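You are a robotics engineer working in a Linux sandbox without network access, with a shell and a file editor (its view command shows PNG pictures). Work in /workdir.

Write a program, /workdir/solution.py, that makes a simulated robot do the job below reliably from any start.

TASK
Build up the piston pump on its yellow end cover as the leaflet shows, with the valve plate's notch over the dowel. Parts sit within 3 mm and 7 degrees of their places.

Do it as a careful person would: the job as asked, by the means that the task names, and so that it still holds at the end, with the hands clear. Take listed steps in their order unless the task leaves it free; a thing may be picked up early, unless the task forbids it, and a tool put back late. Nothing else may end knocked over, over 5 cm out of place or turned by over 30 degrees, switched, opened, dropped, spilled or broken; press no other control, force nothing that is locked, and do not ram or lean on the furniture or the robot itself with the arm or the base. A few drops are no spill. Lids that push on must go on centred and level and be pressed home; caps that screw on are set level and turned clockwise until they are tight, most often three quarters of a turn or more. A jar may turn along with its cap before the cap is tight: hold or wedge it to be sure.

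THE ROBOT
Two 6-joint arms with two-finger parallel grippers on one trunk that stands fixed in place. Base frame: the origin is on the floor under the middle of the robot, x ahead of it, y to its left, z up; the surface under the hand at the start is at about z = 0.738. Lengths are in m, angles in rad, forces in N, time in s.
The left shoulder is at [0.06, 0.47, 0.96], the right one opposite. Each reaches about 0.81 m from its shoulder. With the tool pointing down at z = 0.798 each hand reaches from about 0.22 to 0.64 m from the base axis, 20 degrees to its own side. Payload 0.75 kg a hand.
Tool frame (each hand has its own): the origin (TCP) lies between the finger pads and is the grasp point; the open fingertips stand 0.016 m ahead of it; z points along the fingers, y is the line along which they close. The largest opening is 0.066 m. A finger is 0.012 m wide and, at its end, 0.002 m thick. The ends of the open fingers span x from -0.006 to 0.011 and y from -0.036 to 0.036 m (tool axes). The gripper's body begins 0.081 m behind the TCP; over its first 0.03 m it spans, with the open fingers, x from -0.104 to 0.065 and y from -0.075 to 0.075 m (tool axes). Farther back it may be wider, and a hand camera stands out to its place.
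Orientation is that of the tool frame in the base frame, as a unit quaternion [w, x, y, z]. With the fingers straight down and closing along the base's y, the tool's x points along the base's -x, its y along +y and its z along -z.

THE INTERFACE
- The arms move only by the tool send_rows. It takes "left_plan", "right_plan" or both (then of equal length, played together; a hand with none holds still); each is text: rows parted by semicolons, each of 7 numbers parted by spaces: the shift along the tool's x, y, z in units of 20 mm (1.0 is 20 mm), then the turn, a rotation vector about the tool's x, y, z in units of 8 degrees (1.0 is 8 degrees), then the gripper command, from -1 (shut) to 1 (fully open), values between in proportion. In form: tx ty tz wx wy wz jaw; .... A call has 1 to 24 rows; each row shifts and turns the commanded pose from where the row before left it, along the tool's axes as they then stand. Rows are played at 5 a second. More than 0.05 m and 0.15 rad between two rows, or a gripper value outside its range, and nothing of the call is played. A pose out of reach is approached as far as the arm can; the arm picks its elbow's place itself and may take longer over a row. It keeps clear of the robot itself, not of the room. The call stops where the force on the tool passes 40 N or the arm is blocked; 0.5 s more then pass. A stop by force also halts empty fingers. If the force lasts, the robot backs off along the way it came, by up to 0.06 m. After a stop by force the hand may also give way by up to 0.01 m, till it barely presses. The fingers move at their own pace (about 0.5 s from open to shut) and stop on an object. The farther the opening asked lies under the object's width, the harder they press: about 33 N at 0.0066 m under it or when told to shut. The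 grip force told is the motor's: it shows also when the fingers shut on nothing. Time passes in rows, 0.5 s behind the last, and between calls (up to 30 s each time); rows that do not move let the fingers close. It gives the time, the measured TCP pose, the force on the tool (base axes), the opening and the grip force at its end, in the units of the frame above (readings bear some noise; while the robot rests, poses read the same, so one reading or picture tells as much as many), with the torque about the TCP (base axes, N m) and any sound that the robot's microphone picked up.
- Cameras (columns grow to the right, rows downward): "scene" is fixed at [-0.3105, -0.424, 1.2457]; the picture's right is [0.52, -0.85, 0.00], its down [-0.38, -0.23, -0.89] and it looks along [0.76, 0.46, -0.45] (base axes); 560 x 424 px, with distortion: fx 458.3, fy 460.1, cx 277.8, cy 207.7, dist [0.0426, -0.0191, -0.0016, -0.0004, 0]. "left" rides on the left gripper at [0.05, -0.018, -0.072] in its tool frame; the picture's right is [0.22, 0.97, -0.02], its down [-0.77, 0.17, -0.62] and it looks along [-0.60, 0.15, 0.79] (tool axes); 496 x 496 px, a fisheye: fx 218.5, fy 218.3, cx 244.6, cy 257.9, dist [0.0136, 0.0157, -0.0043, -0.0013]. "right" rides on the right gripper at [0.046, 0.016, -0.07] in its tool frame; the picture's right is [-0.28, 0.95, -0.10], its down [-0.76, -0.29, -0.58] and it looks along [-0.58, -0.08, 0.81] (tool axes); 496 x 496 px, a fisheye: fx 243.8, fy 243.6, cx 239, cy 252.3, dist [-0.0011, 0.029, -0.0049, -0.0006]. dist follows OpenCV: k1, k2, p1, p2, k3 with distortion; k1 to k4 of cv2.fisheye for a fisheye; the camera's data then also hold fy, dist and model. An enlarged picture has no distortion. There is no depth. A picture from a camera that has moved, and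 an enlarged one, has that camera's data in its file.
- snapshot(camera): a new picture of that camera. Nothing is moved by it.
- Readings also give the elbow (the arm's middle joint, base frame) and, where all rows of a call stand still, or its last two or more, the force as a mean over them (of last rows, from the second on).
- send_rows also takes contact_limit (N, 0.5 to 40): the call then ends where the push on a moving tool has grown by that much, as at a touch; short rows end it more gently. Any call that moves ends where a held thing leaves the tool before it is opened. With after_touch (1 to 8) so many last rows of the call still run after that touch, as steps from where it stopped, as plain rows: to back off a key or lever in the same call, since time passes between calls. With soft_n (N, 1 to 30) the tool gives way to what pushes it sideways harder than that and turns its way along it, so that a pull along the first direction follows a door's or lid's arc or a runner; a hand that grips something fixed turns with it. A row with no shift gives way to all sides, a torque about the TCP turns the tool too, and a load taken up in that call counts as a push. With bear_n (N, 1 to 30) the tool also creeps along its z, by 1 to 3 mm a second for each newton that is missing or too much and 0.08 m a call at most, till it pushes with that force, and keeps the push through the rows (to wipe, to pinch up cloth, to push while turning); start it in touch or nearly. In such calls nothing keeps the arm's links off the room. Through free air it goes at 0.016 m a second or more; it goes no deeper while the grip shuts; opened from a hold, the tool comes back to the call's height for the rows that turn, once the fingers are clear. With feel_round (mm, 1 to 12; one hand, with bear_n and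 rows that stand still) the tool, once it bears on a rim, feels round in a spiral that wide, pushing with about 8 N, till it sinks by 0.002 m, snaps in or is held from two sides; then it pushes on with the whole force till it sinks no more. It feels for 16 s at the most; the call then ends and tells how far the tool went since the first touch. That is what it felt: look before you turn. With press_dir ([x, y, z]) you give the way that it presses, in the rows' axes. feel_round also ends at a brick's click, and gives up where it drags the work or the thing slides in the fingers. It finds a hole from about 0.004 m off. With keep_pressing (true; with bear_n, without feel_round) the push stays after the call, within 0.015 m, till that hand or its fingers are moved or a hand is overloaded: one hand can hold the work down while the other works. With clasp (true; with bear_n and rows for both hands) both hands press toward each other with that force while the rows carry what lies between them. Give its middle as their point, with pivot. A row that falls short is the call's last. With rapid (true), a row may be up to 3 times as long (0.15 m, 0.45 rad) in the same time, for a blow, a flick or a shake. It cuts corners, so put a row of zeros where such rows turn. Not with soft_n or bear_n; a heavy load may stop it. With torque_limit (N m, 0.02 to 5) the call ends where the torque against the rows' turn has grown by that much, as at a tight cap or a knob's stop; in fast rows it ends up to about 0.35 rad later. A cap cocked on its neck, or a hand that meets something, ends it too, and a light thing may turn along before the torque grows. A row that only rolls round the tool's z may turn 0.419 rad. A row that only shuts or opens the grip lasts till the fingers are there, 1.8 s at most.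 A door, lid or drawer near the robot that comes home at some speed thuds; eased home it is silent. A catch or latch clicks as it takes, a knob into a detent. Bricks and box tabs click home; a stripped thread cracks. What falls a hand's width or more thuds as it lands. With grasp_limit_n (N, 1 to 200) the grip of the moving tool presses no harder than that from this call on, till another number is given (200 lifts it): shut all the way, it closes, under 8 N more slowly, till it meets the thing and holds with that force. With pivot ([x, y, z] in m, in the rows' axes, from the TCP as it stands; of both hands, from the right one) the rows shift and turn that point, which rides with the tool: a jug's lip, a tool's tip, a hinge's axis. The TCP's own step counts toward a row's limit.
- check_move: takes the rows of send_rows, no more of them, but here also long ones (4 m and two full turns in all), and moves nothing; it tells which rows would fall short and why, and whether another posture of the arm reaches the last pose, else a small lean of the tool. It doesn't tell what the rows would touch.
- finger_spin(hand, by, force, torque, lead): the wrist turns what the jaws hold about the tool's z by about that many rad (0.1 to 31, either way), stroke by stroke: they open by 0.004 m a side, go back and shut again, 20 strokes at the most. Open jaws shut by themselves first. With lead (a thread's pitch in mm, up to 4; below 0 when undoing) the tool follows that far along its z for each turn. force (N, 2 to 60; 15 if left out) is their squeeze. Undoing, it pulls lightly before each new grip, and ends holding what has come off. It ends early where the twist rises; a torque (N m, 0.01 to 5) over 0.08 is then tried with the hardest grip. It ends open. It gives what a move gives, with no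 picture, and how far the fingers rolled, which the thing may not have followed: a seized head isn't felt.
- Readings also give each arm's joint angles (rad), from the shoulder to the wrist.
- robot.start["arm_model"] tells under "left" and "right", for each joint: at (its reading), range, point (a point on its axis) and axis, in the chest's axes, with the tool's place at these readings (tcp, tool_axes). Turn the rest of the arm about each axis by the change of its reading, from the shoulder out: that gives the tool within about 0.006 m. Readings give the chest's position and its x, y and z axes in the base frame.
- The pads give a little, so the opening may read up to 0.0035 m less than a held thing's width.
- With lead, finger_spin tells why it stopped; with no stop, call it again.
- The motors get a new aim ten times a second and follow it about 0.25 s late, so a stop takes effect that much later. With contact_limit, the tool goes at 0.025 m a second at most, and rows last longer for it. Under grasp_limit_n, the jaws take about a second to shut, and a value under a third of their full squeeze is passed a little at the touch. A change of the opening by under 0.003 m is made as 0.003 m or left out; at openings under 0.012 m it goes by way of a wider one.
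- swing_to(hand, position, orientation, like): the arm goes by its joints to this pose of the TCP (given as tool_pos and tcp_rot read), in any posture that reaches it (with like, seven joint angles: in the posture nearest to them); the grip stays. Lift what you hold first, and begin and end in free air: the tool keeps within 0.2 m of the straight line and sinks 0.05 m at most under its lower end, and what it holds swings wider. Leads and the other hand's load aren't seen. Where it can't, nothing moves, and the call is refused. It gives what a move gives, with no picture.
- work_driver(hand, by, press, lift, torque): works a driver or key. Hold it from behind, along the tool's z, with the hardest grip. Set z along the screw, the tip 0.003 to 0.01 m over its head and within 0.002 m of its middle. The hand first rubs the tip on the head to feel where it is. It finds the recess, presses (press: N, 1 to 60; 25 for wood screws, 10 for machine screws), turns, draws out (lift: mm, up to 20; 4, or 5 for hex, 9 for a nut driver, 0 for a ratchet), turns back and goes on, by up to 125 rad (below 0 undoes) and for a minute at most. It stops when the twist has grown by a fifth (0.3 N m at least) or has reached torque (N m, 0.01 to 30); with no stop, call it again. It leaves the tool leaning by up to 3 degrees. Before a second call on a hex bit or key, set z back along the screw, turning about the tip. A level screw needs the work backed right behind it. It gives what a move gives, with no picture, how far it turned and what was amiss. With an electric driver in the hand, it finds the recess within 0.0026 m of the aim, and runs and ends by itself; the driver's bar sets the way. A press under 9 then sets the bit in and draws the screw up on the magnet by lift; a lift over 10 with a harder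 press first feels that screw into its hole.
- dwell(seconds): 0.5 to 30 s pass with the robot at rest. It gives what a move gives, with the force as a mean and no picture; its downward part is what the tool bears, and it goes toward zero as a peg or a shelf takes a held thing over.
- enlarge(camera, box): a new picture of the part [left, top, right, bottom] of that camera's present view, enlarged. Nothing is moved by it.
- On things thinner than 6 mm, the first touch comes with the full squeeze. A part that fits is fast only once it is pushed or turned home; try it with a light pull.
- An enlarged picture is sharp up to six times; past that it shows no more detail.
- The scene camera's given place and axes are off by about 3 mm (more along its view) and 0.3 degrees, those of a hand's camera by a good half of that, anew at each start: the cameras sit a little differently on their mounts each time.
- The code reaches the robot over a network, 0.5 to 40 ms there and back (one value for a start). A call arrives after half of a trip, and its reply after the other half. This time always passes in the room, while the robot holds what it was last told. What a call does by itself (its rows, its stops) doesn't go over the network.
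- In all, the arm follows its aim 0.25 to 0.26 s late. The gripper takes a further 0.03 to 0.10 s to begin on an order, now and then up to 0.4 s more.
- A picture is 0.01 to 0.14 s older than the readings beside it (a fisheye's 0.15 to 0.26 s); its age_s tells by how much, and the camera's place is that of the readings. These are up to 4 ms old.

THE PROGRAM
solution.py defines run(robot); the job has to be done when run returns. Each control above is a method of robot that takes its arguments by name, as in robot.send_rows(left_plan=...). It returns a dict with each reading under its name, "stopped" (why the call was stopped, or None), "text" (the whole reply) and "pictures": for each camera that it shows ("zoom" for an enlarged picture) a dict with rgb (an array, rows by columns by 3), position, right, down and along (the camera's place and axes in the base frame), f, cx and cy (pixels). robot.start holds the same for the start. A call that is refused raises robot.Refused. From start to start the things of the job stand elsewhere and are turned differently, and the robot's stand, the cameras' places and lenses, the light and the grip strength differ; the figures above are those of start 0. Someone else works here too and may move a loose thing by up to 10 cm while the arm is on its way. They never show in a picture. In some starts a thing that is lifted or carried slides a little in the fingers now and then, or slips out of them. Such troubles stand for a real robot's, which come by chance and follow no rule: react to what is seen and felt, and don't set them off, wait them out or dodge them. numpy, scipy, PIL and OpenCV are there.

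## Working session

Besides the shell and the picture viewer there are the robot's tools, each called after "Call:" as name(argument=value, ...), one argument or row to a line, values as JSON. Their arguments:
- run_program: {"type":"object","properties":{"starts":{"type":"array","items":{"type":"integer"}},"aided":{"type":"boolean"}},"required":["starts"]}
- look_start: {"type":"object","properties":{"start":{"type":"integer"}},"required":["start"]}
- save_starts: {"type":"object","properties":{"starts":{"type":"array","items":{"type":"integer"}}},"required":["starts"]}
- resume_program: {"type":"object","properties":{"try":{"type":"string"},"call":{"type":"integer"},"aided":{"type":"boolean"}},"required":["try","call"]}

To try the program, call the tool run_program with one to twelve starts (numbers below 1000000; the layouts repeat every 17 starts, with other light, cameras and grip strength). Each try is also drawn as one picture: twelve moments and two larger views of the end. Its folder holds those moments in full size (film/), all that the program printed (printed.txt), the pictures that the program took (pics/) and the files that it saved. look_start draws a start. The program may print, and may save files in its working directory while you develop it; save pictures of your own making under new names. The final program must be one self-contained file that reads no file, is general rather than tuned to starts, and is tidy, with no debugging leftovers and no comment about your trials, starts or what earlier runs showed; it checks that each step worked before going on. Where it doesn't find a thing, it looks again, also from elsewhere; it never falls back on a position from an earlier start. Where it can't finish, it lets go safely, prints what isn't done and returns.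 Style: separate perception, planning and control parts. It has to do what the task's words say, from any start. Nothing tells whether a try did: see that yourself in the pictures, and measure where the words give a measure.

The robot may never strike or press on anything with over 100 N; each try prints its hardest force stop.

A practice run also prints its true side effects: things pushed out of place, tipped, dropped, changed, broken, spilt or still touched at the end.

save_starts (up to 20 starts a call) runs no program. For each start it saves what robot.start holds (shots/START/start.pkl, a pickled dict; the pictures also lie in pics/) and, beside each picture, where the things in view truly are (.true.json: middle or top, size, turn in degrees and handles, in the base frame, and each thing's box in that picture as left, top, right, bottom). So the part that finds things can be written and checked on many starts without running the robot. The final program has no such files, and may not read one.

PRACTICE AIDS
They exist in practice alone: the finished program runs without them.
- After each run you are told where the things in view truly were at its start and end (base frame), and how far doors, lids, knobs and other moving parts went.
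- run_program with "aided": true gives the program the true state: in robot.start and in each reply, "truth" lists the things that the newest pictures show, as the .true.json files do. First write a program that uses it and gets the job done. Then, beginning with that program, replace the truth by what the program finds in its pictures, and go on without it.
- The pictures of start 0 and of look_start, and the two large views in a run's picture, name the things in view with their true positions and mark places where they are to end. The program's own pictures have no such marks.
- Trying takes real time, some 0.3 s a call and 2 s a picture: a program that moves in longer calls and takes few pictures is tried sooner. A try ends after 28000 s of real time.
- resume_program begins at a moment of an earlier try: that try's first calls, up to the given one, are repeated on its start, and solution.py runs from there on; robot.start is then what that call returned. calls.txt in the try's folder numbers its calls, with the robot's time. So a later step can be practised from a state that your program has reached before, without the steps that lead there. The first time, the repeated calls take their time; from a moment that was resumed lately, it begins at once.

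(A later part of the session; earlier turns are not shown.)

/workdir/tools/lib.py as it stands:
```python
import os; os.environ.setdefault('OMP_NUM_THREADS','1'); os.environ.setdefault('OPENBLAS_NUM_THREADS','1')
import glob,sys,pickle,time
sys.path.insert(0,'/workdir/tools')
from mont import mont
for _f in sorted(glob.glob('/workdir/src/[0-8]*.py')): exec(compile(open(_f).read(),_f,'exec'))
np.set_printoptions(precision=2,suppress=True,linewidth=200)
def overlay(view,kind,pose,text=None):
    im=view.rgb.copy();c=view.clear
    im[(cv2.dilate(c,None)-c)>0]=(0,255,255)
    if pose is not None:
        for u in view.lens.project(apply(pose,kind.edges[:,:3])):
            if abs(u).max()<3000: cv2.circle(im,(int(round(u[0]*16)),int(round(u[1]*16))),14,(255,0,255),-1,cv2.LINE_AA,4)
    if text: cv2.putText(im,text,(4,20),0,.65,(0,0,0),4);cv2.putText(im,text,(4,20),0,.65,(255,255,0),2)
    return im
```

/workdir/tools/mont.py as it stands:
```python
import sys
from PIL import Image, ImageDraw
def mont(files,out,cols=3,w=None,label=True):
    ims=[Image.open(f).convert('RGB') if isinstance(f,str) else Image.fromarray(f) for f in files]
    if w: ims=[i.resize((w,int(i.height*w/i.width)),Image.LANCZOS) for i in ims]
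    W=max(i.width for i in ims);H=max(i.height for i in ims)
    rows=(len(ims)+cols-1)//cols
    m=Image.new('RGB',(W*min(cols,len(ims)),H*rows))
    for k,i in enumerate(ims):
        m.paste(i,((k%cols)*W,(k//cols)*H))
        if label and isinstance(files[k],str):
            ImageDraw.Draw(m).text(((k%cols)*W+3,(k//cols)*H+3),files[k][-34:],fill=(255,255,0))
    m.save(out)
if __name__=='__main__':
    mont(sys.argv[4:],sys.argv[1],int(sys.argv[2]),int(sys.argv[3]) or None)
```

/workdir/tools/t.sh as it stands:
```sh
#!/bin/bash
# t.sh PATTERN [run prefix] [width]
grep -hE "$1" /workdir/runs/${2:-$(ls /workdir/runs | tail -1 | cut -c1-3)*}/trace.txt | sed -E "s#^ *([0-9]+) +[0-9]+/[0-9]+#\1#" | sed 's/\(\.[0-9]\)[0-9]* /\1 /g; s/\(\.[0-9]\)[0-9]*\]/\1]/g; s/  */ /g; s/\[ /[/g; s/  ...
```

```bash
cd /workdir; wc -l runs/070_*/trace.txt; cut -c1-190 runs/070_start261/trace.txt | tail -150
```

```text
   623 runs/070_start257/trace.txt
   550 runs/070_start260/trace.txt
   466 runs/070_start261/trace.txt
  1639 total
 308  370/480     step [-0.14  0.4  -0.18] [-0.29  0.03 -0.43] f 2.5
 309  372/482     step [-0.1   0.39 -0.43] [-0.31  0.06 -0.41] f 3.5
 310  373/484     step [-0.47  0.23  0.01] [-0.34  0.   -0.47] f 3.3
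 311  374/486     step [ 0.52 -0.33  2.5 ] [-0.5  -0.09 -0.36] f 4.6
 312  376/487     step [ 1.8  -0.63  3.89] [-0.52 -0.25 -0.08] f 7.3
 312  376/487   LOWER 2.1 f 3.0 -> 7.3
 313  377/489     open 31.0 -> 31.3
 314  378/490     follow [534.58 324.92 782.94] [ 0.24 -0.19  0.33]
 314  378/490 LOSE ball guide [531.74 319.45 756.94] [-0.    0.01  1.  ]
 315  380/492     follow [534.83 324.74 828.27] [-0.09  0.28  0.15]
 316  383/495     follow [471.04 317.75 934.28] [-0.58  0.64 -0.59]
 317  384/496     open 66.0 -> 66.1
 320  385/499   fit l cylinder barrel q0.53 [-1.32  0.18 -4.18] [  0.03   0.29 -15.69]
 321  385/501   fit l cylinder barrel_U q1.00 [-1.33  0.18 -4.22] [ 0.17  0.43 -0.  ]
 322  385/503   fit l cylinder barrel_P q0.27 [ 5.88 -8.3  -2.06] [-0.43  1.13 42.7 ]
 322  385/503 LYING cylinder barrel False [345.38 232.01 801.05] [ 0.24 -0.97  0.  ]
 323  385/503   fit l cylinder barrel_P q0.34 [ 1.06  1.24 -5.47] [ 0.07  0.29 -8.32]
 323  385/503 LYING cylinder barrel False [483.87 346.34 769.05] [0.94 0.35 0.  ]
 324  385/504   fit l cylinder barrel_P q0.26 [-6.51 -0.36 -5.32] [ 0.07  2.32 -1.67]
 324  385/504 LYING cylinder barrel False [490.74 346.84 801.05] [0.97 0.24 0.  ]
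 325  385/505   fit l cylinder barrel_P q0.35 [ -2.47 -10.82  -2.93] [-0.12 -0.07  5.24]
 325  385/505 LYING cylinder barrel False [386.44 326.3  801.05] [ 0.24 -0.97  0.  ]
 326  385/505   fit l cylinder barrel_P q0.36 [-1.41 10.36 -0.86] [-0.03  1.25 -1.43]
 326  385/505 LYING cylinder barrel False [613.04 225.93 801.05] [ 0.24 -0.97  0.  ]
 327  385/506   fit l cylinder barrel_P q0.23 [-4.53 -8.85  1.48] [  1.34   1.46 -90.05]
 327  385/506 LYING cylinder barrel False [347.79 293.61 801.05] [0.97 0.24 0.  ]
 328  385/506   fit l cylinder barrel_P q0.25 [8.82 0.23 0.07] [ 0.53 -0.6  88.33]
 328  385/506 LYING cylinder barrel False [363.63 332.39 769.05] [ 0.24 -0.97  0.  ]
 329  385/507   fit l cylinder barrel_P q0.29 [-1.12 -3.63 -0.22] [  0.63   0.85 -84.87]
 329  385/507 LYING cylinder barrel False [427.35 360.96 769.05] [0.99 0.12 0.  ]
 330  385/508   fit l ball guide q0.45 [0.39 0.36 3.19] [-0.55 -1.1   0.  ]
 331  385/508   fit l ball guide_U q0.94 [ 1.06  0.28 -5.1 ] [-0. -0. -0.]
 331  385/508   rec ball guide [532.64 324.77 755.79] -0.0 dz -1.7
 332  390/510     follow [375.78 348.15 934.26] [-0.17 -0.17  0.36]
 332  390/510     open 66.0 -> 66.1
 336  392/513   fit l cylinder barrel q0.43 [ 1.31 -1.09 -2.96] [ 4.26 -2.78  6.7 ]
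 337  392/515   fit l cylinder barrel_U q1.00 [ 2.08 -0.44 -4.18] [-1.32  0.23 -0.02]
 337  392/515   rec cylinder barrel [469.93 339.05 783.6 ] -0.0 dz -0.7
 337  392/515 REFIND ball guide (array([ 1.,  5., -1.]), np.float64(1.0), 'inv', True)
 337  392/516 PICK ball guide [532.64 324.77 755.79] left lean 44 head -102 -> -120 cost 3.12 real 516 cpu 29
 339  403/524     follow [534.99 335.78 823.96] [ 0.63  0.26 -0.64]
 340  404/525     open 37.0 -> 37.1
 342  405/527   fit l ball guide q0.48 [-0.02 -1.09  1.55] [-0.51  0.19 -0.  ]
 343  405/527   fit l ball guide_U q0.95 [ 0.54 -0.28 -1.14] [ 0.03 -0.02  0.  ]
 343  405/527   rec ball guide [533.29 324.61 755.46] -0.0 dz -0.6
 344  406/528     follow [535.64 335.61 794.53] [1.13 0.84 0.71]
 345  408/529     follow [535.64 335.61 779.53] [0.06 1.33 0.5 ]
 345  408/529     open 37.0 -> 37.1
 347  408/530   fit l ball guide q0.71 [-0.21  0.03  0.09] [-0.56 -0.13  0.  ]
 348  408/530   fit l ball guide_U q0.70 [-0.32 -0.08 -0.12] [ 0.02 -0.05  0.  ]
 349  408/531   fit l ball guide q0.80 [-0.18  0.12  0.26] [-0.18 -0.13  0.  ]
 350  408/531   fit l ball guide_U q0.77 [-0.31 -0.08 -0.1 ] [ 0.04 -0.04  0.  ]
 350  408/531   rec ball guide [532.93 324.73 755.25] -0.0 dz -0.0
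 350  408/531 TROUBLE the ball guide is the other way up
 350  408/533 PICK spring [453.   136.47 761.88] left lean 44 head -125 -> -120 cost 1.98 real 533 cpu 31
 351  411/535     follow [535.56 337.13 824.97] [-0.36 -0.61  0.87]
 352  413/537     follow [459.51 145.66 823.63] [ 0.88 -0.87 -0.55]
 353  414/538     open 35.0 -> 33.9
 355  415/539   fit l spring q0.96 [ 1.09 -0.71 -0.95] [ 0.05 -0.18 -0.  ]
 355  415/539   rec spring [454.1  135.82 760.57] 0.0 dz 0.3
 356  416/540     follow [460.6  145.   784.64] [ 0.89 -0.95  0.99]
 356  416/540     open 35.0 -> 33.9
 358  417/541   fit l spring q0.86 [ 0.08 -0.15  0.46] [ 0.41 -0.09 -0.  ]
 358  417/541   rec spring [454.21 135.6  760.81] 0.0 dz 0.3
 359  418/542     step [ 2.02 -0.3   2.11] [ 0.16  0.13 -0.01] f 3.0
 360  419/543     step [-1.2   1.21 -2.57] [0.5  0.02 0.33] f 1.2
 361  420/543     step [-0.1   0.48 -0.71] [ 0.99 -0.06  0.26] f 1.2
 361  420/543   APPROACH [-0.1   0.48  0.29]
 362  421/544     step [-0.71  0.73 -0.67] [ 1.09 -0.01 -0.03] f 1.2
 363  422/545     step [ 1.   -0.34 -0.36] [ 0.77  0.17 -0.14] f 2.3
 363  422/545   LOWER -0.1 f 1.2 -> 2.3
 364  424/547     open 19.0 -> 20.9
 365  425/549     open 0.0 -> 20.3
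 366  427/552     step [ 0.47 -0.15  0.42] [0.22 0.02 0.39] f -4.6
 367  429/554     step [-0.16 -0.36  0.96] [-0.06  0.13  0.24] f -2.9
 367  429/554 SETDOWN left spring [507.   254.8  750.56]
 368  431/557     follow [461.68 144.5  905.22] [ 0.43 -0.16  0.86]
 369  436/563     follow [505.52 252.29 905.22] [-0.69  1.05  0.89]
 370  438/565     follow [505.52 252.29 797.11] [1.03 0.2  0.48]
 373  439/568   fit l spring q0.89 [-0.23 -0.32  0.9 ] [-0.3   0.67  0.  ]
 373  439/568   HELD spring True [-0.27  0.63 -0.27] [ 0.91 -0.   -0.37] tilt 89.3 M 0.09
 374  440/569     follow [505.9  252.96 787.48] [-0.8   0.85 -1.5 ]
 375  442/571     step [-0.17  0.97  0.33] [ 0.02 -0.06  0.28] f 2.0
 376  443/573     step [ 1.28  0.15 -0.03] [-0.26 -0.28  0.63] f 2.4
 377  445/575     step [0.28 0.93 2.5 ] [-0.51 -0.33  0.54] f 2.0
 378  446/577     step [-0.71  1.19 -0.44] [-0.61 -0.3   0.29] f 1.9
 379  448/578     step [0.19 0.42 1.55] [-0.26 -0.24  0.02] f 2.3
 380  449/579     step [-0.    0.67  1.71] [-0.23 -0.31 -0.04] f 1.5
 381  450/581     step [-0.11  0.64  3.15] [-0.21 -0.35 -0.14] f 2.8
 382  451/582     step [1.07 0.61 4.88] [ 0.11 -0.62  0.12] f 6.7
 382  451/582   LOWER 1.6 f 1.8 -> 6.7
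 383  453/584     open 35.0 -> 35.1
 384  454/585     follow [506.22 253.46 777.25] [-0.41  0.12 -0.16]
 384  454/585 LOSE spring [514.07 265.81 750.94] [0.5  0.86 0.01]
 386  462/590     follow [453.6  271.03 931.88] [-0.94  1.   -1.32]
 387  463/591     open 66.0 -> 66.1
 390  464/596   fit l spring_P q0.39 [  0.49  -1.88 -13.52] [-0.    0.25 -2.1 ]
 390  464/596 LYING spring False [516.45 265.14 750.64] [0.46 0.89 0.  ]
 391  464/596   fit l spring_P q0.54 [  0.02  -5.97 -13.38] [-0.01  0.29 -2.19]
 391  464/596 LYING spring True [517.12 265.77 750.59] [ 0.5   0.86 -0.  ]
 391  464/596 REFIND spring (array([ 3., -0., -0.]), np.float64(1.0), 'inv', False)
 391  464/596 PICK spring [517.12 265.77 750.59] left lean -46 head -120 -> -135 cost 3.26 real 596 cpu 33
 393  474/603     follow [520.78 272.04 827.21] [-0.41 -0.17 -0.47]
 394  475/605     open 29.0 -> 29.0
 396  476/606   fit l spring_P q0.62 [ 0.49  0.26 -1.08] [-0.02 -1.48  1.09]
 396  476/606 LYING spring True [517.1  266.32 750.62] [0.49 0.87 0.  ]
 397  477/607     follow [520.63 272.66 793.19] [ 0.4  -0.06 -0.2 ]
 398  478/608     follow [520.63 272.66 778.19] [ 0.51 -0.14  0.63]
 398  478/608     open 29.0 -> 29.0
 400  479/609   fit l spring_P q0.59 [-1.29  0.86 -3.81] [-0.06 -1.42 -0.94]
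 400  479/609 LYING spring True [516.59 266.11 750.54] [0.5  0.86 0.  ]
 401  480/610     step [ 0.53  0.09 -0.04] [ 0.93  0.19 -1.02] f 3.1
 402  481/610     step [ 0.83  0.62 -0.03] [ 0.14  0.09 -0.08] f 1.3
 403  482/611     step [0.89 0.23 0.95] [ 0.11  0.04 -0.05] f 3.5
 404  482/612     step [ 1.77 -0.05  2.06] [ 0.24 -0.1   0.46] f 1.8
 405  483/613     step [ 0.36  0.59 -1.05] [-0.03  0.02  0.19] f 2.0
 405  483/613   APPROACH [ 0.36  0.59 -1.05]
 406  485/614     step [-0.48  0.71  0.25] [-0.18 -0.01  0.15] f 2.5
 407  486/615     step [0.82 0.78 0.23] [ 0.24 -0.26  0.5 ] f 1.8
 407  486/615   LOWER 0.7 f 2.0 -> 1.8
 408  488/617     open 19.0 -> 20.9
 409  489/618     open 0.0 -> 20.3
 410  491/620     step [ 0.46 -0.32 -0.23] [0.14 0.08 0.16] f -4.8
 411  493/623     step [ 0.42 -0.43  0.05] [0.14 0.18 0.33] f -3.9
 411  493/623 SETDOWN left spring [530.   200.   751.64]
 412  495/626     follow [520.71 271.93 896.16] [ 0.93 -0.78  0.13]
 413  500/632     follow [525.58 195.52 896.16] [ 0.26 -0.05 -0.94]
 414  501/634     follow [525.58 195.52 794.97] [ 0.11  0.98 -0.31]
 415  502/635   HELD spring False [0. 0. 0.] [0. 0. 0.] tilt 0.1 M 0.11
 416  503/637     follow [525.58 195.52 784.97] [-0.05  1.79 -0.68]
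 417  505/639     step [ 0.69 -0.63 -0.64] [-0.32 -0.08 -0.1 ] f 2.5
 418  506/641     step [ 0.96 -1.15  0.97] [-0.38 -0.15 -0.32] f 2.5
 419  508/642     step [ 1.18 -0.93 -0.47] [-0.43 -0.23 -0.33] f 2.1
 420  509/644     step [ 1.22 -0.35  0.52] [ 0.23 -0.38 -0.99] f 1.3
 421  510/645     step [ 1.18 -0.27  1.53] [ 0.25 -0.49 -0.99] f 4.3
 422  511/646     step [ 1.16 -0.17  1.57] [ 0.23 -0.61 -0.9 ] f 4.4
 423  512/648     step [ 1.27 -0.3   3.01] [ 0.31 -0.8  -0.79] f 7.2
 424  514/650     step [ 1.3  -0.3   4.52] [ 0.33 -1.02 -0.65] f 10.4
 424  514/650   LOWER 1.2 f 3.4 -> 10.4
 425  515/651     open 29.0 -> 29.3
 426  516/652     follow [526.39 194.39 778.22] [-0.18 -0.56 -0.62]
 426  516/652 LOSE spring [531.04 199.65 751.65] [-0.02 -0.    1.  ]
 427  518/653     follow [526.21 193.84 792.6 ] [ 0.62 -0.24  0.43]
 429  526/660     follow [471.38 210.79 931.88] [ 0.53  0.49 -0.76]
 430  527/660     open 66.0 -> 66.1
 433  528/663   fit l spring q0.83 [ 0.99 -0.17 -2.7 ] [0.21 0.02 0.  ]
 433  528/663   rec spring [530.72 198.35 751.68] 0.0 dz 0.3
 433  528/663 REFIND spring (array([-0., -1.,  0.]), np.float64(1.0), 'inv', False)
 434  530/664     follow [396.7  409.64 989.24] [-1.56 -1.73 -0.34]
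 434  530/664 END real 664 cpu 34
```

```bash
cd /workdir; tools/t.sh "PICK|SETDOWN|LYING|LOSE|REFIND|TROUBLE|REPLY|HELD|LOWER|_P|_U" '070_start261' 140 | head -70; python3 tools/fits.py 070_start261 "(k=='cylinder barrel_P' and c<300) or (k.startswith('ball guide') and c>325)"
```

```text
156 PICK cylinder barrel [514.7 419.3 784.0] left lean 39 head -111 -> -120 cost 0.3 real 187 cpu 15
171 LOWER 0.4 f 1.6 -> 2.5
176 SETDOWN left cylinder barrel [519. 320.9 769.0]
181 HELD cylinder barrel True [-1.4 -4.1 -0.7] [-0.8 0.2 -0.1] tilt 93.9 M 0.16
189 LOWER 4.2 f -10.3 -> 1.5
191 PICK cylinder barrel [544.2 357.6 771.9] left lean -57 head -120 -> -110 cost 0.2 real 254 cpu 16
197 fit l cylinder barrel_P q0.8 [-2.7 -8.3 -0.1] [-0.5 -2.3 -2.0]
197 LYING cylinder barrel True [550.7 350.2 769.4] [0.5 0.8 0.]
200 fit l cylinder barrel_P q0.8 [0.3 0.5 0.0] [-0.5 -2.2 -0.4]
200 LYING cylinder barrel True [550.1 350.0 769.4] [0.5 0.8 0.]
209 LOWER 0.6 f 2.3 -> 1.7
214 SETDOWN left cylinder barrel [530. 340. 784.4]
219 HELD cylinder barrel False [0. 0. 0.] [0. 0. 0.] tilt 0.2 M 0.07
228 LOWER 1.2 f -2.6 -> 1.8
230 LOSE cylinder barrel [531.2 340.1 784.4] [-0.0 -0.0 1.]
238 fit l cylinder barrel_U q1.0 [0.8 0.4 -4.4] [-3.8 0.5 -0.]
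238 REFIND cylinder barrel (array([1., -0., -1.]), np.float64(1.0), 'inv', True)
238 PICK cylinder barrel [532.2 339.9 783.0] left lean 33 head -110 -> -120 cost 0.2 real 337 cpu 20
243 fit l cylinder barrel_U q0.4 [-3.2 8.9 1.8] [6.4 3.3 0.2]
243 TROUBLE the cylinder barrel is no longer where it was
243 PICK ball guide [526.4 190.2 756.8] left lean 39 head 44 -> 60 cost 1.8 real 348 cpu 21
261 LOWER -0.3 f 2.0 -> 3.5
266 SETDOWN left ball guide [534. 326.9 752.4]
271 HELD ball guide True [-0.1 -0.5 -0.1] [-0.0 0.0 -0.3] tilt 90.7 M 0.11
277 LOWER 0.6 f 2.0 -> 4.7
279 PICK ball guide [525.0 313.1 751.8] left lean -51 head 60 -> 77 cost 1.9 real 409 cpu 22
285 fit l ball guide_P q0.8 [0.0 -2.9 -2.4] [-0.0 -0.1 1.2]
285 LYING ball guide True [522.3 314.3 752.0] [-0.4 -0.8 0.]
290 fit l ball guide_P q0.5 [-1.2 7.8 -4.6] [0.1 1.9 -6.6]
290 LYING ball guide True [528.3 312.2 751.9] [-0.5 -0.8 -0.]
296 LOWER -0.7 f 4.5 -> 2.9
301 SETDOWN left ball guide [530. 320. 756.0]
305 HELD ball guide False [0. 0. 0.] [0. 0. 0.] tilt 0.2 M 0.10
312 LOWER 2.1 f 3.0 -> 7.3
314 LOSE ball guide [531.7 319.4 756.9] [-0. 0.0 1.]
321 fit l cylinder barrel_U q1.0 [-1.3 0.1 -4.2] [0.1 0.4 -0.]
322 fit l cylinder barrel_P q0.2 [5.8 -8.3 -2.0] [-0.4 1.1 42.7]
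322 LYING cylinder barrel False [345.3 232.0 801.0] [0.2 -0.9 0.]
323 fit l cylinder barrel_P q0.3 [1.0 1.2 -5.4] [0.0 0.2 -8.3]
323 LYING cylinder barrel False [483.8 346.3 769.0] [0.9 0.3 0.]
324 fit l cylinder barrel_P q0.2 [-6.5 -0.3 -5.3] [0.0 2.3 -1.6]
324 LYING cylinder barrel False [490.7 346.8 801.0] [0.9 0.2 0.]
325 fit l cylinder barrel_P q0.3 [-2.4 -10.8 -2.9] [-0.1 -0.0 5.2]
325 LYING cylinder barrel False [386.4 326.3 801.0] [0.2 -0.9 0.]
326 fit l cylinder barrel_P q0.3 [-1.4 10.3 -0.8] [-0.0 1.2 -1.4]
326 LYING cylinder barrel False [613.0 225.9 801.0] [0.2 -0.9 0.]
327 fit l cylinder barrel_P q0.2 [-4.5 -8.8 1.4] [1.3 1.4 -90.0]
327 LYING cylinder barrel False [347.7 293.6 801.0] [0.9 0.2 0.]
328 fit l cylinder barrel_P q0.2 [8.8 0.2 0.0] [0.5 -0.6 88.3]
328 LYING cylinder barrel False [363.6 332.3 769.0] [0.2 -0.9 0.]
329 fit l cylinder barrel_P q0.2 [-1.1 -3.6 -0.2] [0.6 0.8 -84.8]
329 LYING cylinder barrel False [427.3 360.9 769.0] [0.9 0.1 0.]
331 fit l ball guide_U q0.9 [1.0 0.2 -5.1] [-0. -0. -0.]
337 fit l cylinder barrel_U q1.0 [2.0 -0.4 -4.1] [-1.3 0.2 -0.0]
337 REFIND ball guide (array([1., 5., -1.]), np.float64(1.0), 'inv', True)
337 PICK ball guide [532.6 324.7 755.7] left lean 44 head -102 -> -120 cost 3.1 real 516 cpu 29
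343 fit l ball guide_U q0.9 [0.5 -0.2 -1.1] [0.0 -0.0 0.]
348 fit l ball guide_U q0.7 [-0.3 -0.0 -0.1] [0.0 -0.0 0.]
350 fit l ball guide_U q0.7 [-0.3 -0.0 -0.1] [0.0 -0.0 0.]
350 TROUBLE the ball guide is the other way up
350 PICK spring [453. 136.4 761.8] left lean 44 head -125 -> -120 cost 1.9 real 533 cpu 31
363 LOWER -0.1 f 1.2 -> 2.3
367 SETDOWN left spring [507. 254.8 750.5]
373 HELD spring True [-0.2 0.6 -0.2] [0.9 -0. -0.3] tilt 89.3 M 0.09
382 LOWER 1.6 f 1.8 -> 6.7
384 LOSE spring [514.0 265.8 750.9] [0.5 0.8 0.0]
390 fit l spring_P q0.3 [0.4 -1.8 -13.5] [-0. 0.2 -2.1]
390 LYING spring False [516.4 265.1 750.6] [0.4 0.8 0.]
391 fit l spring_P q0.5 [0.0 -5.9 -13.3] [-0.0 0.2 -2.1]
391 LYING spring True [517.1 265.7 750.5] [0.5 0.8 -0.]
10
```

View /workdir/v/a.png

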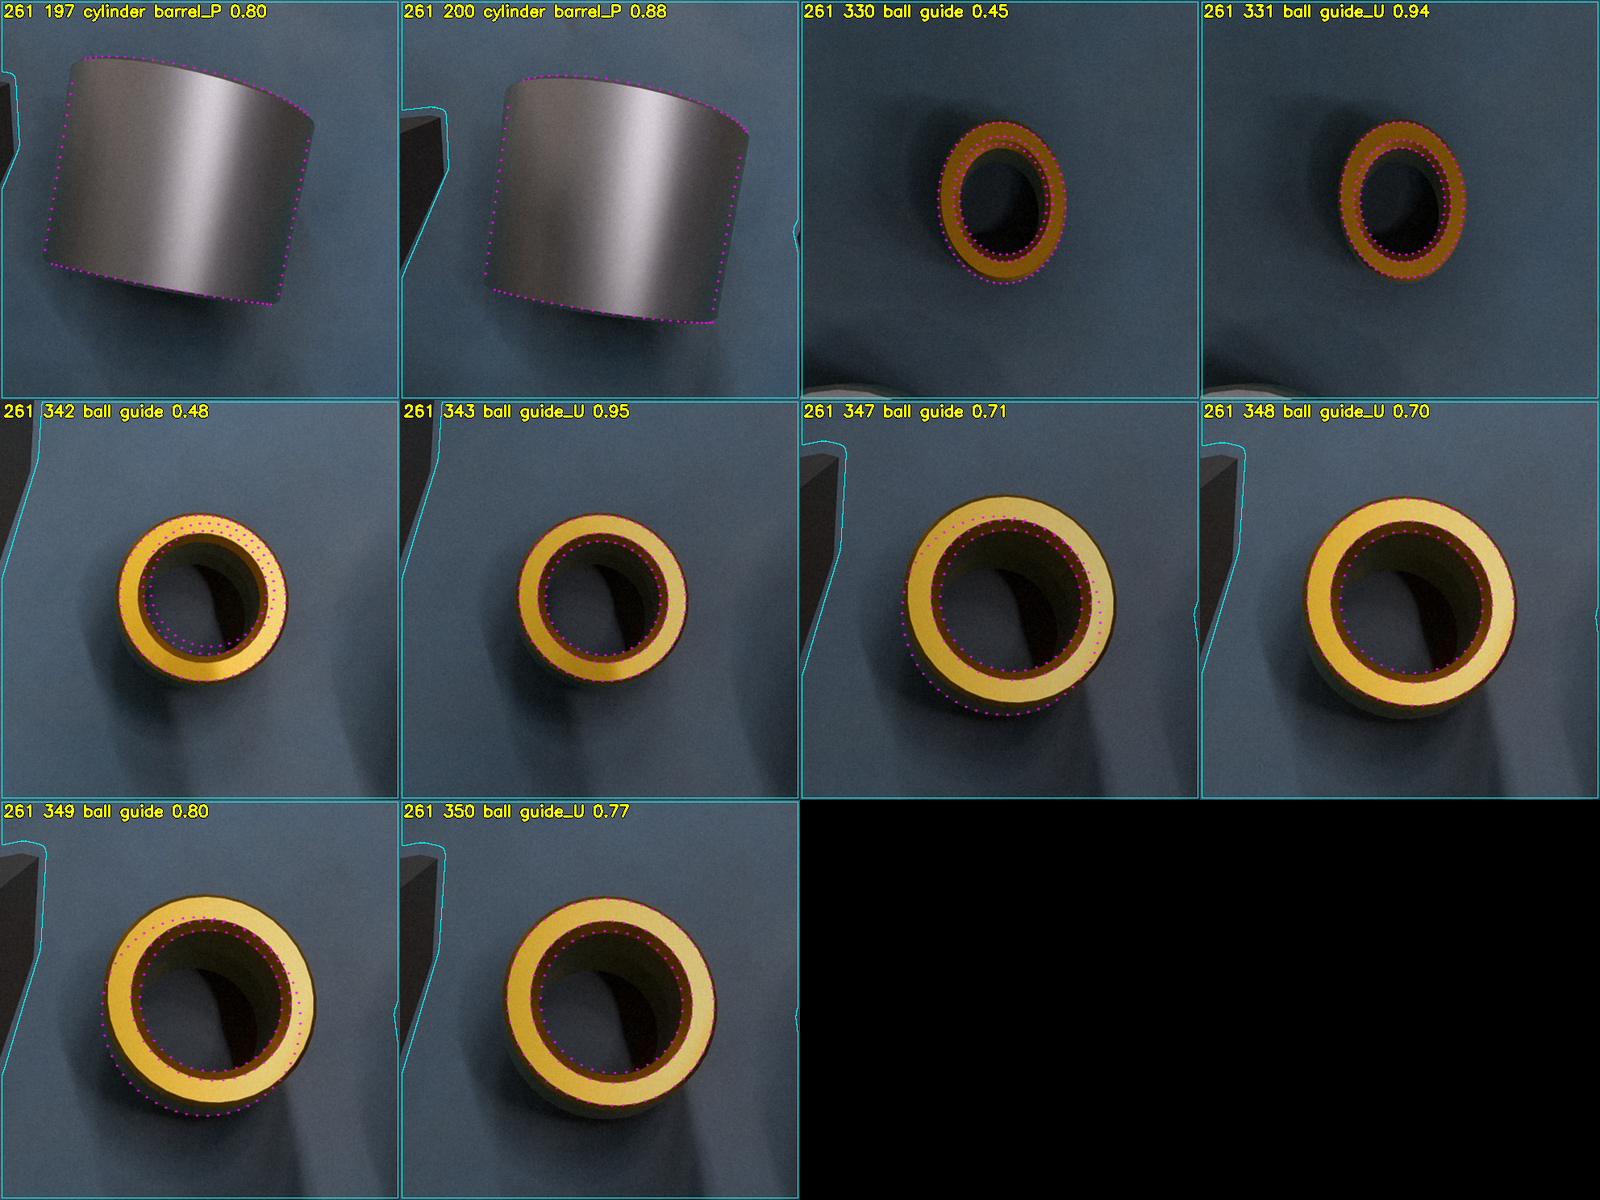

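```bash
cd /workdir; python3 tools/fits.py 070_start261,070_start260,070_start257 "k=='ball guide_P'"; tools/t.sh "PICK|SETDOWN|LYING|LOSE|REFIND|TROUBLE|REPLY|HELD|LOWER|_P|_U| open 0" '070_start257' 140 | sed -n '/PICK ball/,$p' | head -50
```

```text
39
292 PICK ball guide [369.4 -55.2 755.7] right lean 39 head -32 -> -60 cost 1.5 real 456 cpu 26
314 LOWER 0.7 f 2.1 -> 7.3
316 open 0.0 -> 22.6
319 SETDOWN right ball guide [334. -106.9 751.0]
324 HELD ball guide True [-0.4 -3.1 -0.3] [1.9 -0.4 1.1] tilt 93.1 M 0.13
329 LOWER 0.7 f -4.3 -> 4.1
331 PICK ball guide [327.9 -92.6 750.5] right lean -51 head -60 -> 92 cost 2.4 real 515 cpu 27
337 fit r ball guide_P q0.5 [-0.5 1.8 -6.3] [-0.0 -1.9 -1.9]
337 LYING ball guide True [326.1 -94.0 749.6] [-0.4 0.8 0.]
341 fit r ball guide_P q0.6 [-1.1 -4.2 -7.5] [-0.0 0.9 3.0]
341 LYING ball guide True [329.1 -92.7 749.5] [-0.5 0.8 -0.]
350 LOWER -1.6 f 1.8 -> 2.9
352 open 0.0 -> 22.6
355 SETDOWN right ball guide [350. -160. 753.7]
360 HELD ball guide False [0. 0. 0.] [0. 0. 0.] tilt 0.1 M 0.11
367 LOWER 3.2 f 2.5 -> 12.3
369 LOSE ball guide [350.5 -159.2 755.7] [-0. 0. 1.]
377 fit r ball guide_U q0.9 [0.2 0.5 -4.0] [-0. 0. -0.]
377 REFIND ball guide (array([0., 1., -2.]), np.float64(1.0), 'inv', True)
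377 PICK ball guide [350.9 -158.6 753.5] right lean 39 head -68 -> -60 cost 1.7 real 589 cpu 30
382 fit r ball guide_U q1.0 [-0.2 -0.9 -1.6] [-0.0 0.0 -0.]
386 fit r ball guide_U q1.0 [-0.0 -0.1 -0.3] [-0.0 -0. -0.]
393 LOWER 1.2 f 1.3 -> 9.8
395 open 0.0 -> 22.6
398 SETDOWN right ball guide [334. -106.9 749.6]
400 REPLY stopped in row 20 (right hand): the held thing left the tool; the commanded pose is now the measured one []
400 TROUBLE stopped in row 20 (right hand): the held thing left the tool; the commanded pose is now the measured one
401 PICK spring [607.5 109.1 751.9] left lean 39 head -8 -> 120 cost 1.4 real 627 cpu 32
417 LOWER -0.1 f 2.0 -> 2.4
419 open 0.0 -> 20.4
421 SETDOWN left spring [427. 445.2 748.8]
428 HELD spring True [-0.4 0.8 -0.3] [0.7 -0.4 0.2] tilt 89.2 M 0.06
437 LOWER 1.4 f 2.8 -> 9.2
439 LOSE spring [434.5 434.9 748.9] [0.4 -0.8 0.0]
445 fit l spring_P q0.4 [-0.6 -0.3 1.0] [0.0 0.3 -4.4]
445 LYING spring False [438.0 437.6 748.7] [0.5 -0.8 -0.]
446 fit l spring_P q0.0 [4.1 -11.5 0.7] [0.0 0.1 -25.3]
446 LYING spring False [330.1 428.5 780.7] [0.9 -0.2 -0.]
447 fit l spring_P q0.4 [0.8 3.7 2.4] [0.0 0.2 2.3]
447 LYING spring False [433.0 436.6 780.7] [0.4 -0.8 -0.]
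448 fit l spring_P q0.2 [-5.0 -8.4 0.1] [0.0 0.2 -29.5]
448 LYING spring False [325.8 455.1 780.7] [0.8 0.4 -0.]
449 fit l spring_P q0.3 [3.3 -9.2 -0.1] [-0. 0.1 0.2]
449 LYING spring False [311.6 460.4 748.7] [0.8 0.5 -0.]
450 fit l spring_P q0.3 [3.1 1.3 0.0] [0. 0.1 -4.4]
450 LYING spring False [313.3 417.0 748.7] [0.8 -0.5 -0.]
451 fit l spring_P q0.0 [6.7 1.7 1.4] [0.0 0.2 -9.5]
451 LYING spring False [323.2 415.4 780.7] [0.8 -0.5 -0.]
452 fit l ball guide_P q0.3 [-6.7 8.2 -0.1] [0.0 -0.2 15.0]
452 LYING ball guide False [356.5 301.4 749.7] [0.2 -0.9 0.]
```

View /workdir/v/a.png

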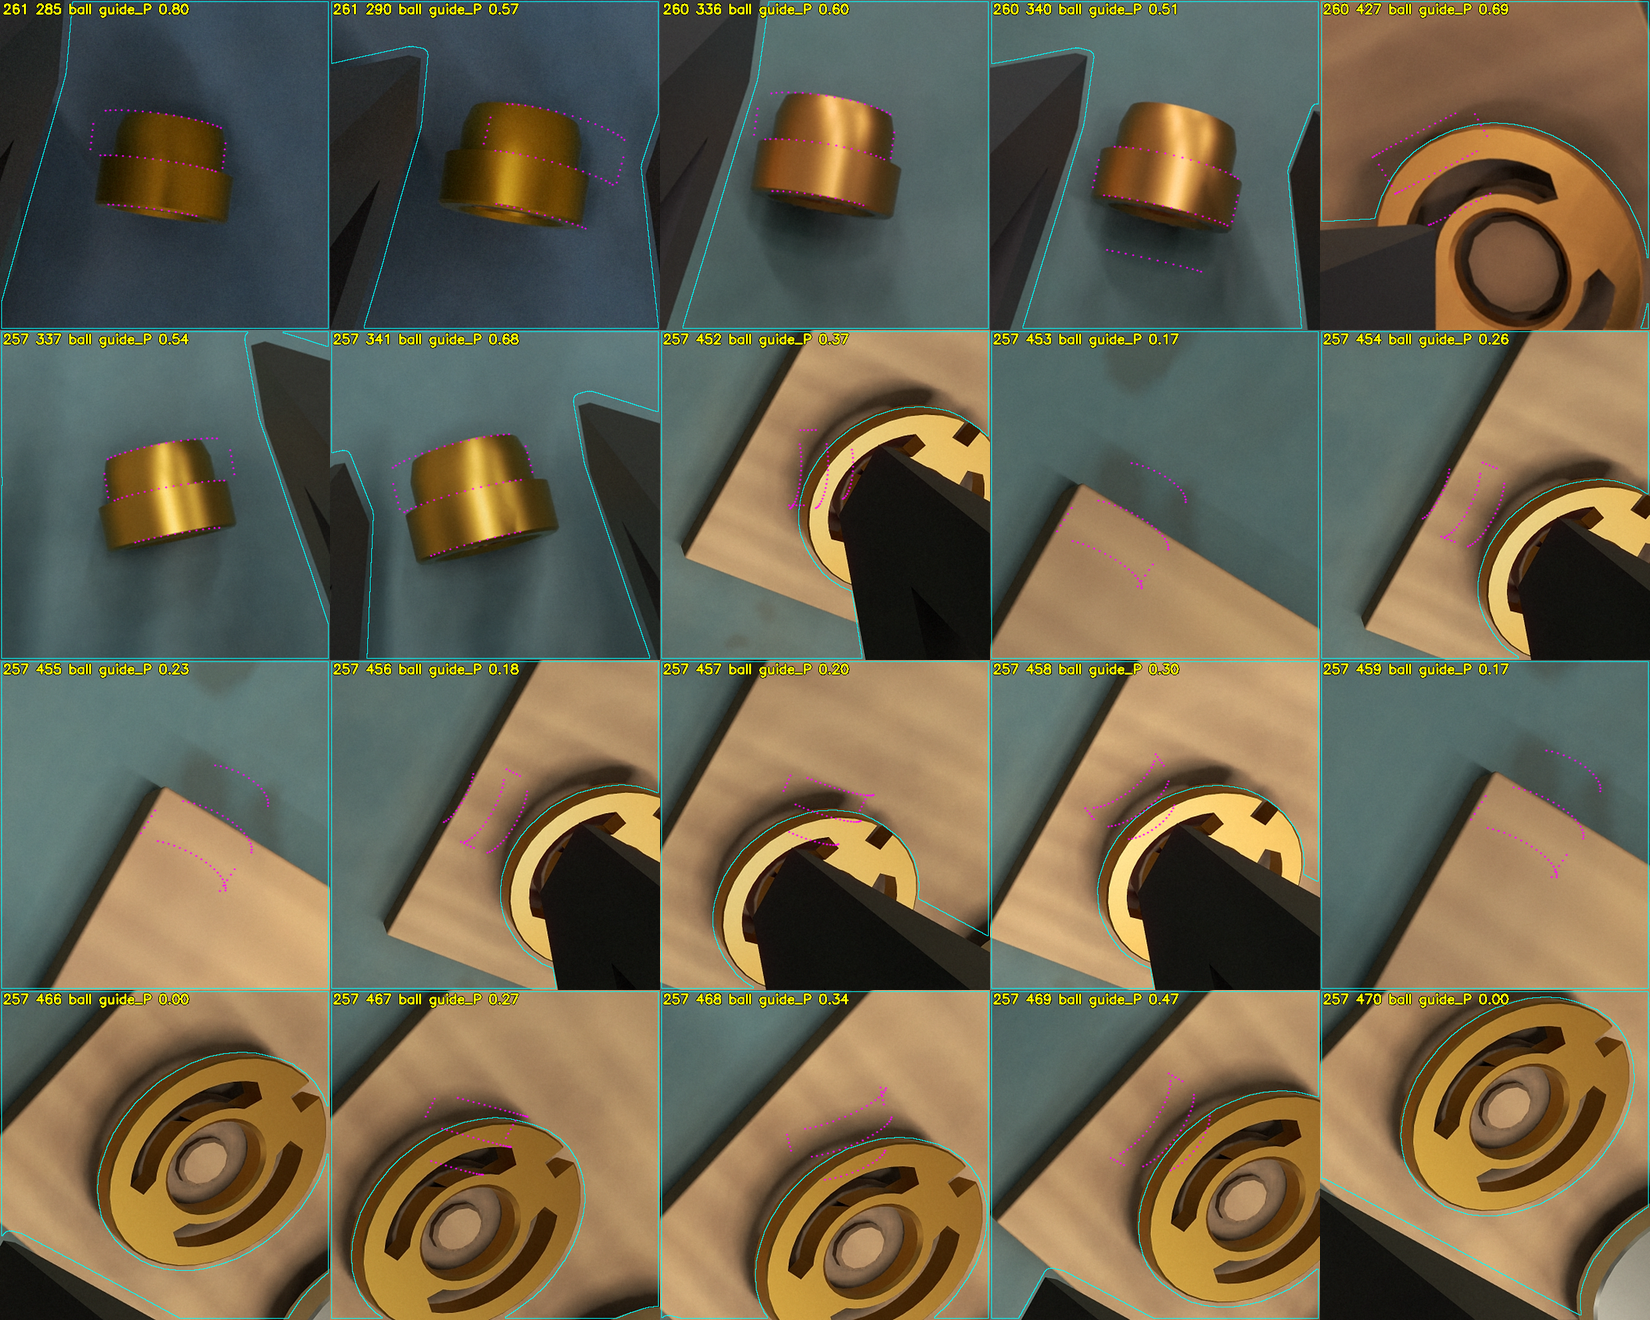

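```bash
cd /workdir; cat tools/lib.py | head -40; python3 tools/fits.py 070_start261,070_start260,070_start257 "k=='spring_P' and q>.35"; tools/t.sh "PICK|SETDOWN|LYING|LOSE|REFIND|TROUBLE|REPLY|HELD|LOWER|_P|_U| open 0" '070_start260' 140 | head -120 | grep -v "LYING.*False" | cut -c1-110
```

```text
import os; os.environ.setdefault('OMP_NUM_THREADS','1'); os.environ.setdefault('OPENBLAS_NUM_THREADS','1')
import glob,sys,pickle,time
sys.path.insert(0,'/workdir/tools')
from mont import mont
for _f in sorted(glob.glob('/workdir/src/[0-8]*.py')): exec(compile(open(_f).read(),_f,'exec'))
np.set_printoptions(precision=2,suppress=True,linewidth=200)
def overlay(view,kind,pose,text=None):
    im=view.rgb.copy();c=view.clear
    im[(cv2.dilate(c,None)-c)>0]=(0,255,255)
    if pose is not None:
        for u in view.lens.project(apply(pose,kind.edges[:,:3])):
            if abs(u).max()<3000: cv2.circle(im,(int(round(u[0]*16)),int(round(u[1]*16))),14,(255,0,255),-1,cv2.LINE_AA,4)
    if text: cv2.putText(im,text,(4,20),0,.65,(0,0,0),4);cv2.putText(im,text,(4,20),0,.65,(255,255,0),2)
    return im
9
121 PICK cylinder barrel [336.6 -88.8 786.9] right lean 33 head 129 -> 120 cost 0.1 real 147 cpu 10
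137 LOWER 0.0 f 2.0 -> 1.8
139 open 0.0 -> 57.3
142 SETDOWN right cylinder barrel [319. -180.9 771.2]
148 HELD cylinder barrel True [-0.5 0.1 -0.0] [0.9 -0.0 -0.7] tilt 89.6 M 0.11
157 LOWER 1.0 f -4.6 -> 1.4
159 PICK cylinder barrel [340.9 -219.2 771.0] right lean -57 head 120 -> 120 cost 0.1 real 214 cpu 12
165 fit r cylinder barrel_P q0.8 [0.8 -0.4 0.3] [-0.3 -2.2 -0.3]
165 LYING cylinder barrel True [340.2 -219.6 771.0] [0.4 -0.8 0.]
169 fit r cylinder barrel_P q0.7 [0.7 -0.2 0.1] [-0.4 -2.3 0.8]
169 LYING cylinder barrel True [340.2 -219.7 771.0] [0.5 -0.8 0.]
178 LOWER -0.6 f 1.9 -> 2.3
180 open 0.0 -> 57.5
183 SETDOWN right cylinder barrel [330. -200. 786.0]
188 HELD cylinder barrel False [0. 0. 0.] [0. 0. 0.] tilt 0.4 M 0.11
196 LOWER 1.9 f -3.3 -> 3.2
198 LOSE cylinder barrel [330.2 -199.4 786.7] [-0. -0. 1.]
206 fit r cylinder barrel_U q1.0 [0.0 0.8 -4.4] [-0.1 -3.1 -0.]
206 REFIND cylinder barrel (array([1., 1., -2.]), np.float64(1.0), 'inv', True)
206 PICK cylinder barrel [330.9 -198.2 784.6] right lean 44 head 80 -> 120 cost 0.9 real 292 cpu 15
213 fit r cylinder barrel_U q1.0 [-0.4 -0.6 1.0] [0.5 3.2 0.]
217 fit r cylinder barrel_U q1.0 [-0.1 0.1 -0.2] [0.1 0.1 -0.]
226 LOWER 0.6 f 2.2 -> 1.9
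228 open 0.0 -> 57.5
231 SETDOWN right cylinder barrel [299. -60.9 771.0]
236 HELD cylinder barrel False [0. 0. 0.] [0. 0. 0.] tilt 90.0 M 0.08
243 LOWER 0.8 f -4.0 -> 0.1
245 LOSE cylinder barrel [320.8 -97.7 770.6] [0.5 -0.8 0.0]
251 fit r cylinder barrel_P q0.2 [3.3 -0.2 -1.8] [0.0 -0.0 0.8]
252 fit r cylinder barrel_P q0.8 [-4.3 -8.0 2.5] [-0.5 -0.6 -87.8]
252 LYING cylinder barrel True [329.5 -88.7 770.5] [0.5 -0.8 0.]
252 REFIND cylinder barrel (array([9., 9., -0.]), np.float64(1.0), 'inv', False)
252 PICK cylinder barrel [329.5 -88.7 770.5] right lean -46 head 120 -> 122 cost 1.0 real 374 cpu 19
257 fit r cylinder barrel_P q0.4 [2.0 -7.3 -3.0] [0.0 -0.0 -0.1]
257 LYING cylinder barrel True [324.6 -94.3 770.3] [0.4 -0.8 0.]
261 fit r cylinder barrel_P q0.6 [1.3 -5.5 0.5] [0.1 -2.5 1.9]
261 LYING cylinder barrel True [320.2 -96.9 770.5] [0.5 -0.8 0.]
269 LOWER -1.2 f 2.2 -> 2.8
271 open 0.0 -> 57.5
274 SETDOWN right cylinder barrel [310. -80. 785.5]
278 HELD cylinder barrel False [0. 0. 0.] [0. 0. 0.] tilt 0.1 M 0.12
285 LOWER 2.0 f -3.4 -> 6.4
287 LOSE cylinder barrel [310.1 -79.0 786.2] [-0.0 -0. 1.]
295 fit r cylinder barrel_U q1.0 [-0.0 -0.0 -3.2] [-2.2 -0.3 0.]
295 REFIND cylinder barrel (array([0., 1., -0.]), np.float64(1.0), 'inv', False)
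295 PICK ball guide [384.7 385. 767.9] left lean 44 head -80 -> -120 cost 3.4 real 457 cpu 23
312 LOWER 0.8 f 2.4 -> 10.1
314 open 0.0 -> 22.5
317 SETDOWN left ball guide [366. 73.0 753.6]
322 HELD ball guide True [-0.0 -0.2 -0.0] [0.2 -0.0 0.6] tilt 90.2 M 0.09
328 LOWER 0.4 f 2.0 -> 2.9
330 PICK ball guide [372.6 89.2 752.8] left lean -51 head -120 -> 25 cost 2.7 real 528 cpu 24
336 fit l ball guide_P q0.6 [-2.7 -1.2 -8.9] [0.0 -1.6 2.1]
336 LYING ball guide True [372.9 86.9 753.2] [0.4 0.8 0.]
340 fit l ball guide_P q0.5 [7.7 1.1 -0.6] [0.0 -0.0 -2.5]
340 LYING ball guide True [375.6 94.2 753.3] [0.5 0.8 0.]
347 LOWER -1.5 f 2.2 -> 3.0
349 open 0.0 -> 22.5
352 SETDOWN left ball guide [310. 40. 757.3]
358 HELD ball guide False [0. 0. 0.] [0. 0. 0.] tilt 0.2 M 0.11
364 LOWER 9.3 f 2.3 -> 14.0
366 LOSE ball guide [310.9 38.0 765.4] [0. 0.0 1.]
373 fit l ball guide_U q1.0 [0.1 -0.2 -5.0] [-0. 0.0 -0.]
373 REFIND ball guide (array([-0., 3., -8.]), np.float64(1.0), 'inv', True)
373 PICK ball guide [310.5 41.5 757.1] left lean 44 head -165 -> -120 cost 5.1 real 598 cpu 26
379 fit l ball guide_U q0.8 [-0.9 0.0 -1.5] [0. -0.0 -0.]
384 fit l ball guide_U q0.6 [-0.1 0.1 -0.2] [-0.0 0.0 0.]
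386 fit l ball guide_U q0.7 [-0.0 0.1 -0.2] [-0.0 0.0 0.]
394 LOWER 1.5 f 2.4 -> 10.2
396 open 0.0 -> 22.5
399 SETDOWN left ball guide [366. 73.0 753.3]
404 HELD ball guide True [1.2 0.1 1.2] [0.7 -0.0 0.1] tilt 89.7 M 0.10
412 LOWER 1.2 f 1.8 -> 6.6
414 LOSE ball guide [375.1 84.9 753.3] [0.4 0.8 0.]
422 fit ball guide_U None
424 fit ball guide_U None
426 fit l ball guide_U q0.2 [-1.6 2.9 13.7] [0.0 0.0 0.]
427 fit l ball guide_P q0.6 [0.2 10.1 -0.2] [0.2 0.0 -152.3]
427 LYING ball guide True [327.1 165.3 764.8] [-0.9 -0.1 -0.]
427 REFIND ball guide (array([-48., 80., 11.]), np.float64(-0.59), 'inv', False)
427 TROUBLE no move
427 PICK spring [566.6 173.7 755.0] left lean 44 head -75 -> -120 cost 3.5 real 682 cpu 32
448 LOWER 0.0 f 0.8 -> 3.2
450 open 0.0 -> 20.2
453 SETDOWN left spring [367. 74.8 752.4]
458 HELD spring True [-0.7 1.4 -0.6] [0.1 -0.0 -0.2] tilt 88.4 M 0.10
463 LOWER 24.5 f 0.9 -> 12.3
465 LOSE spring [377.0 85.1 775.7] [0.5 0.8 0.]
472 REFIND spring (array([24., 31., -22.]), np.float64(0.0), 'inv', False)
472 PICK spring [401.0 116.4 753.5] left lean 20 head -91 -> -105 cost 2.2 real 756 cpu 34
488 LOWER -0.3 f 2.4 -> 2.4
490 open 0.0 -> 20.4
492 SETDOWN left spring [310. 40. 753.6]
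497 HELD spring True [-1.0 -0.5 -0.3] [-0.6 -0.0 -0.1] tilt 1.2 M 0.05
504 LOWER 2.0 f 2.1 -> 7.2
506 LOSE spring [310.8 39.3 754.4] [-0.0 0.0 1.]
512 REFIND spring (array([-0., 0., -1.]), np.float64(1.0), 'inv', False)
```

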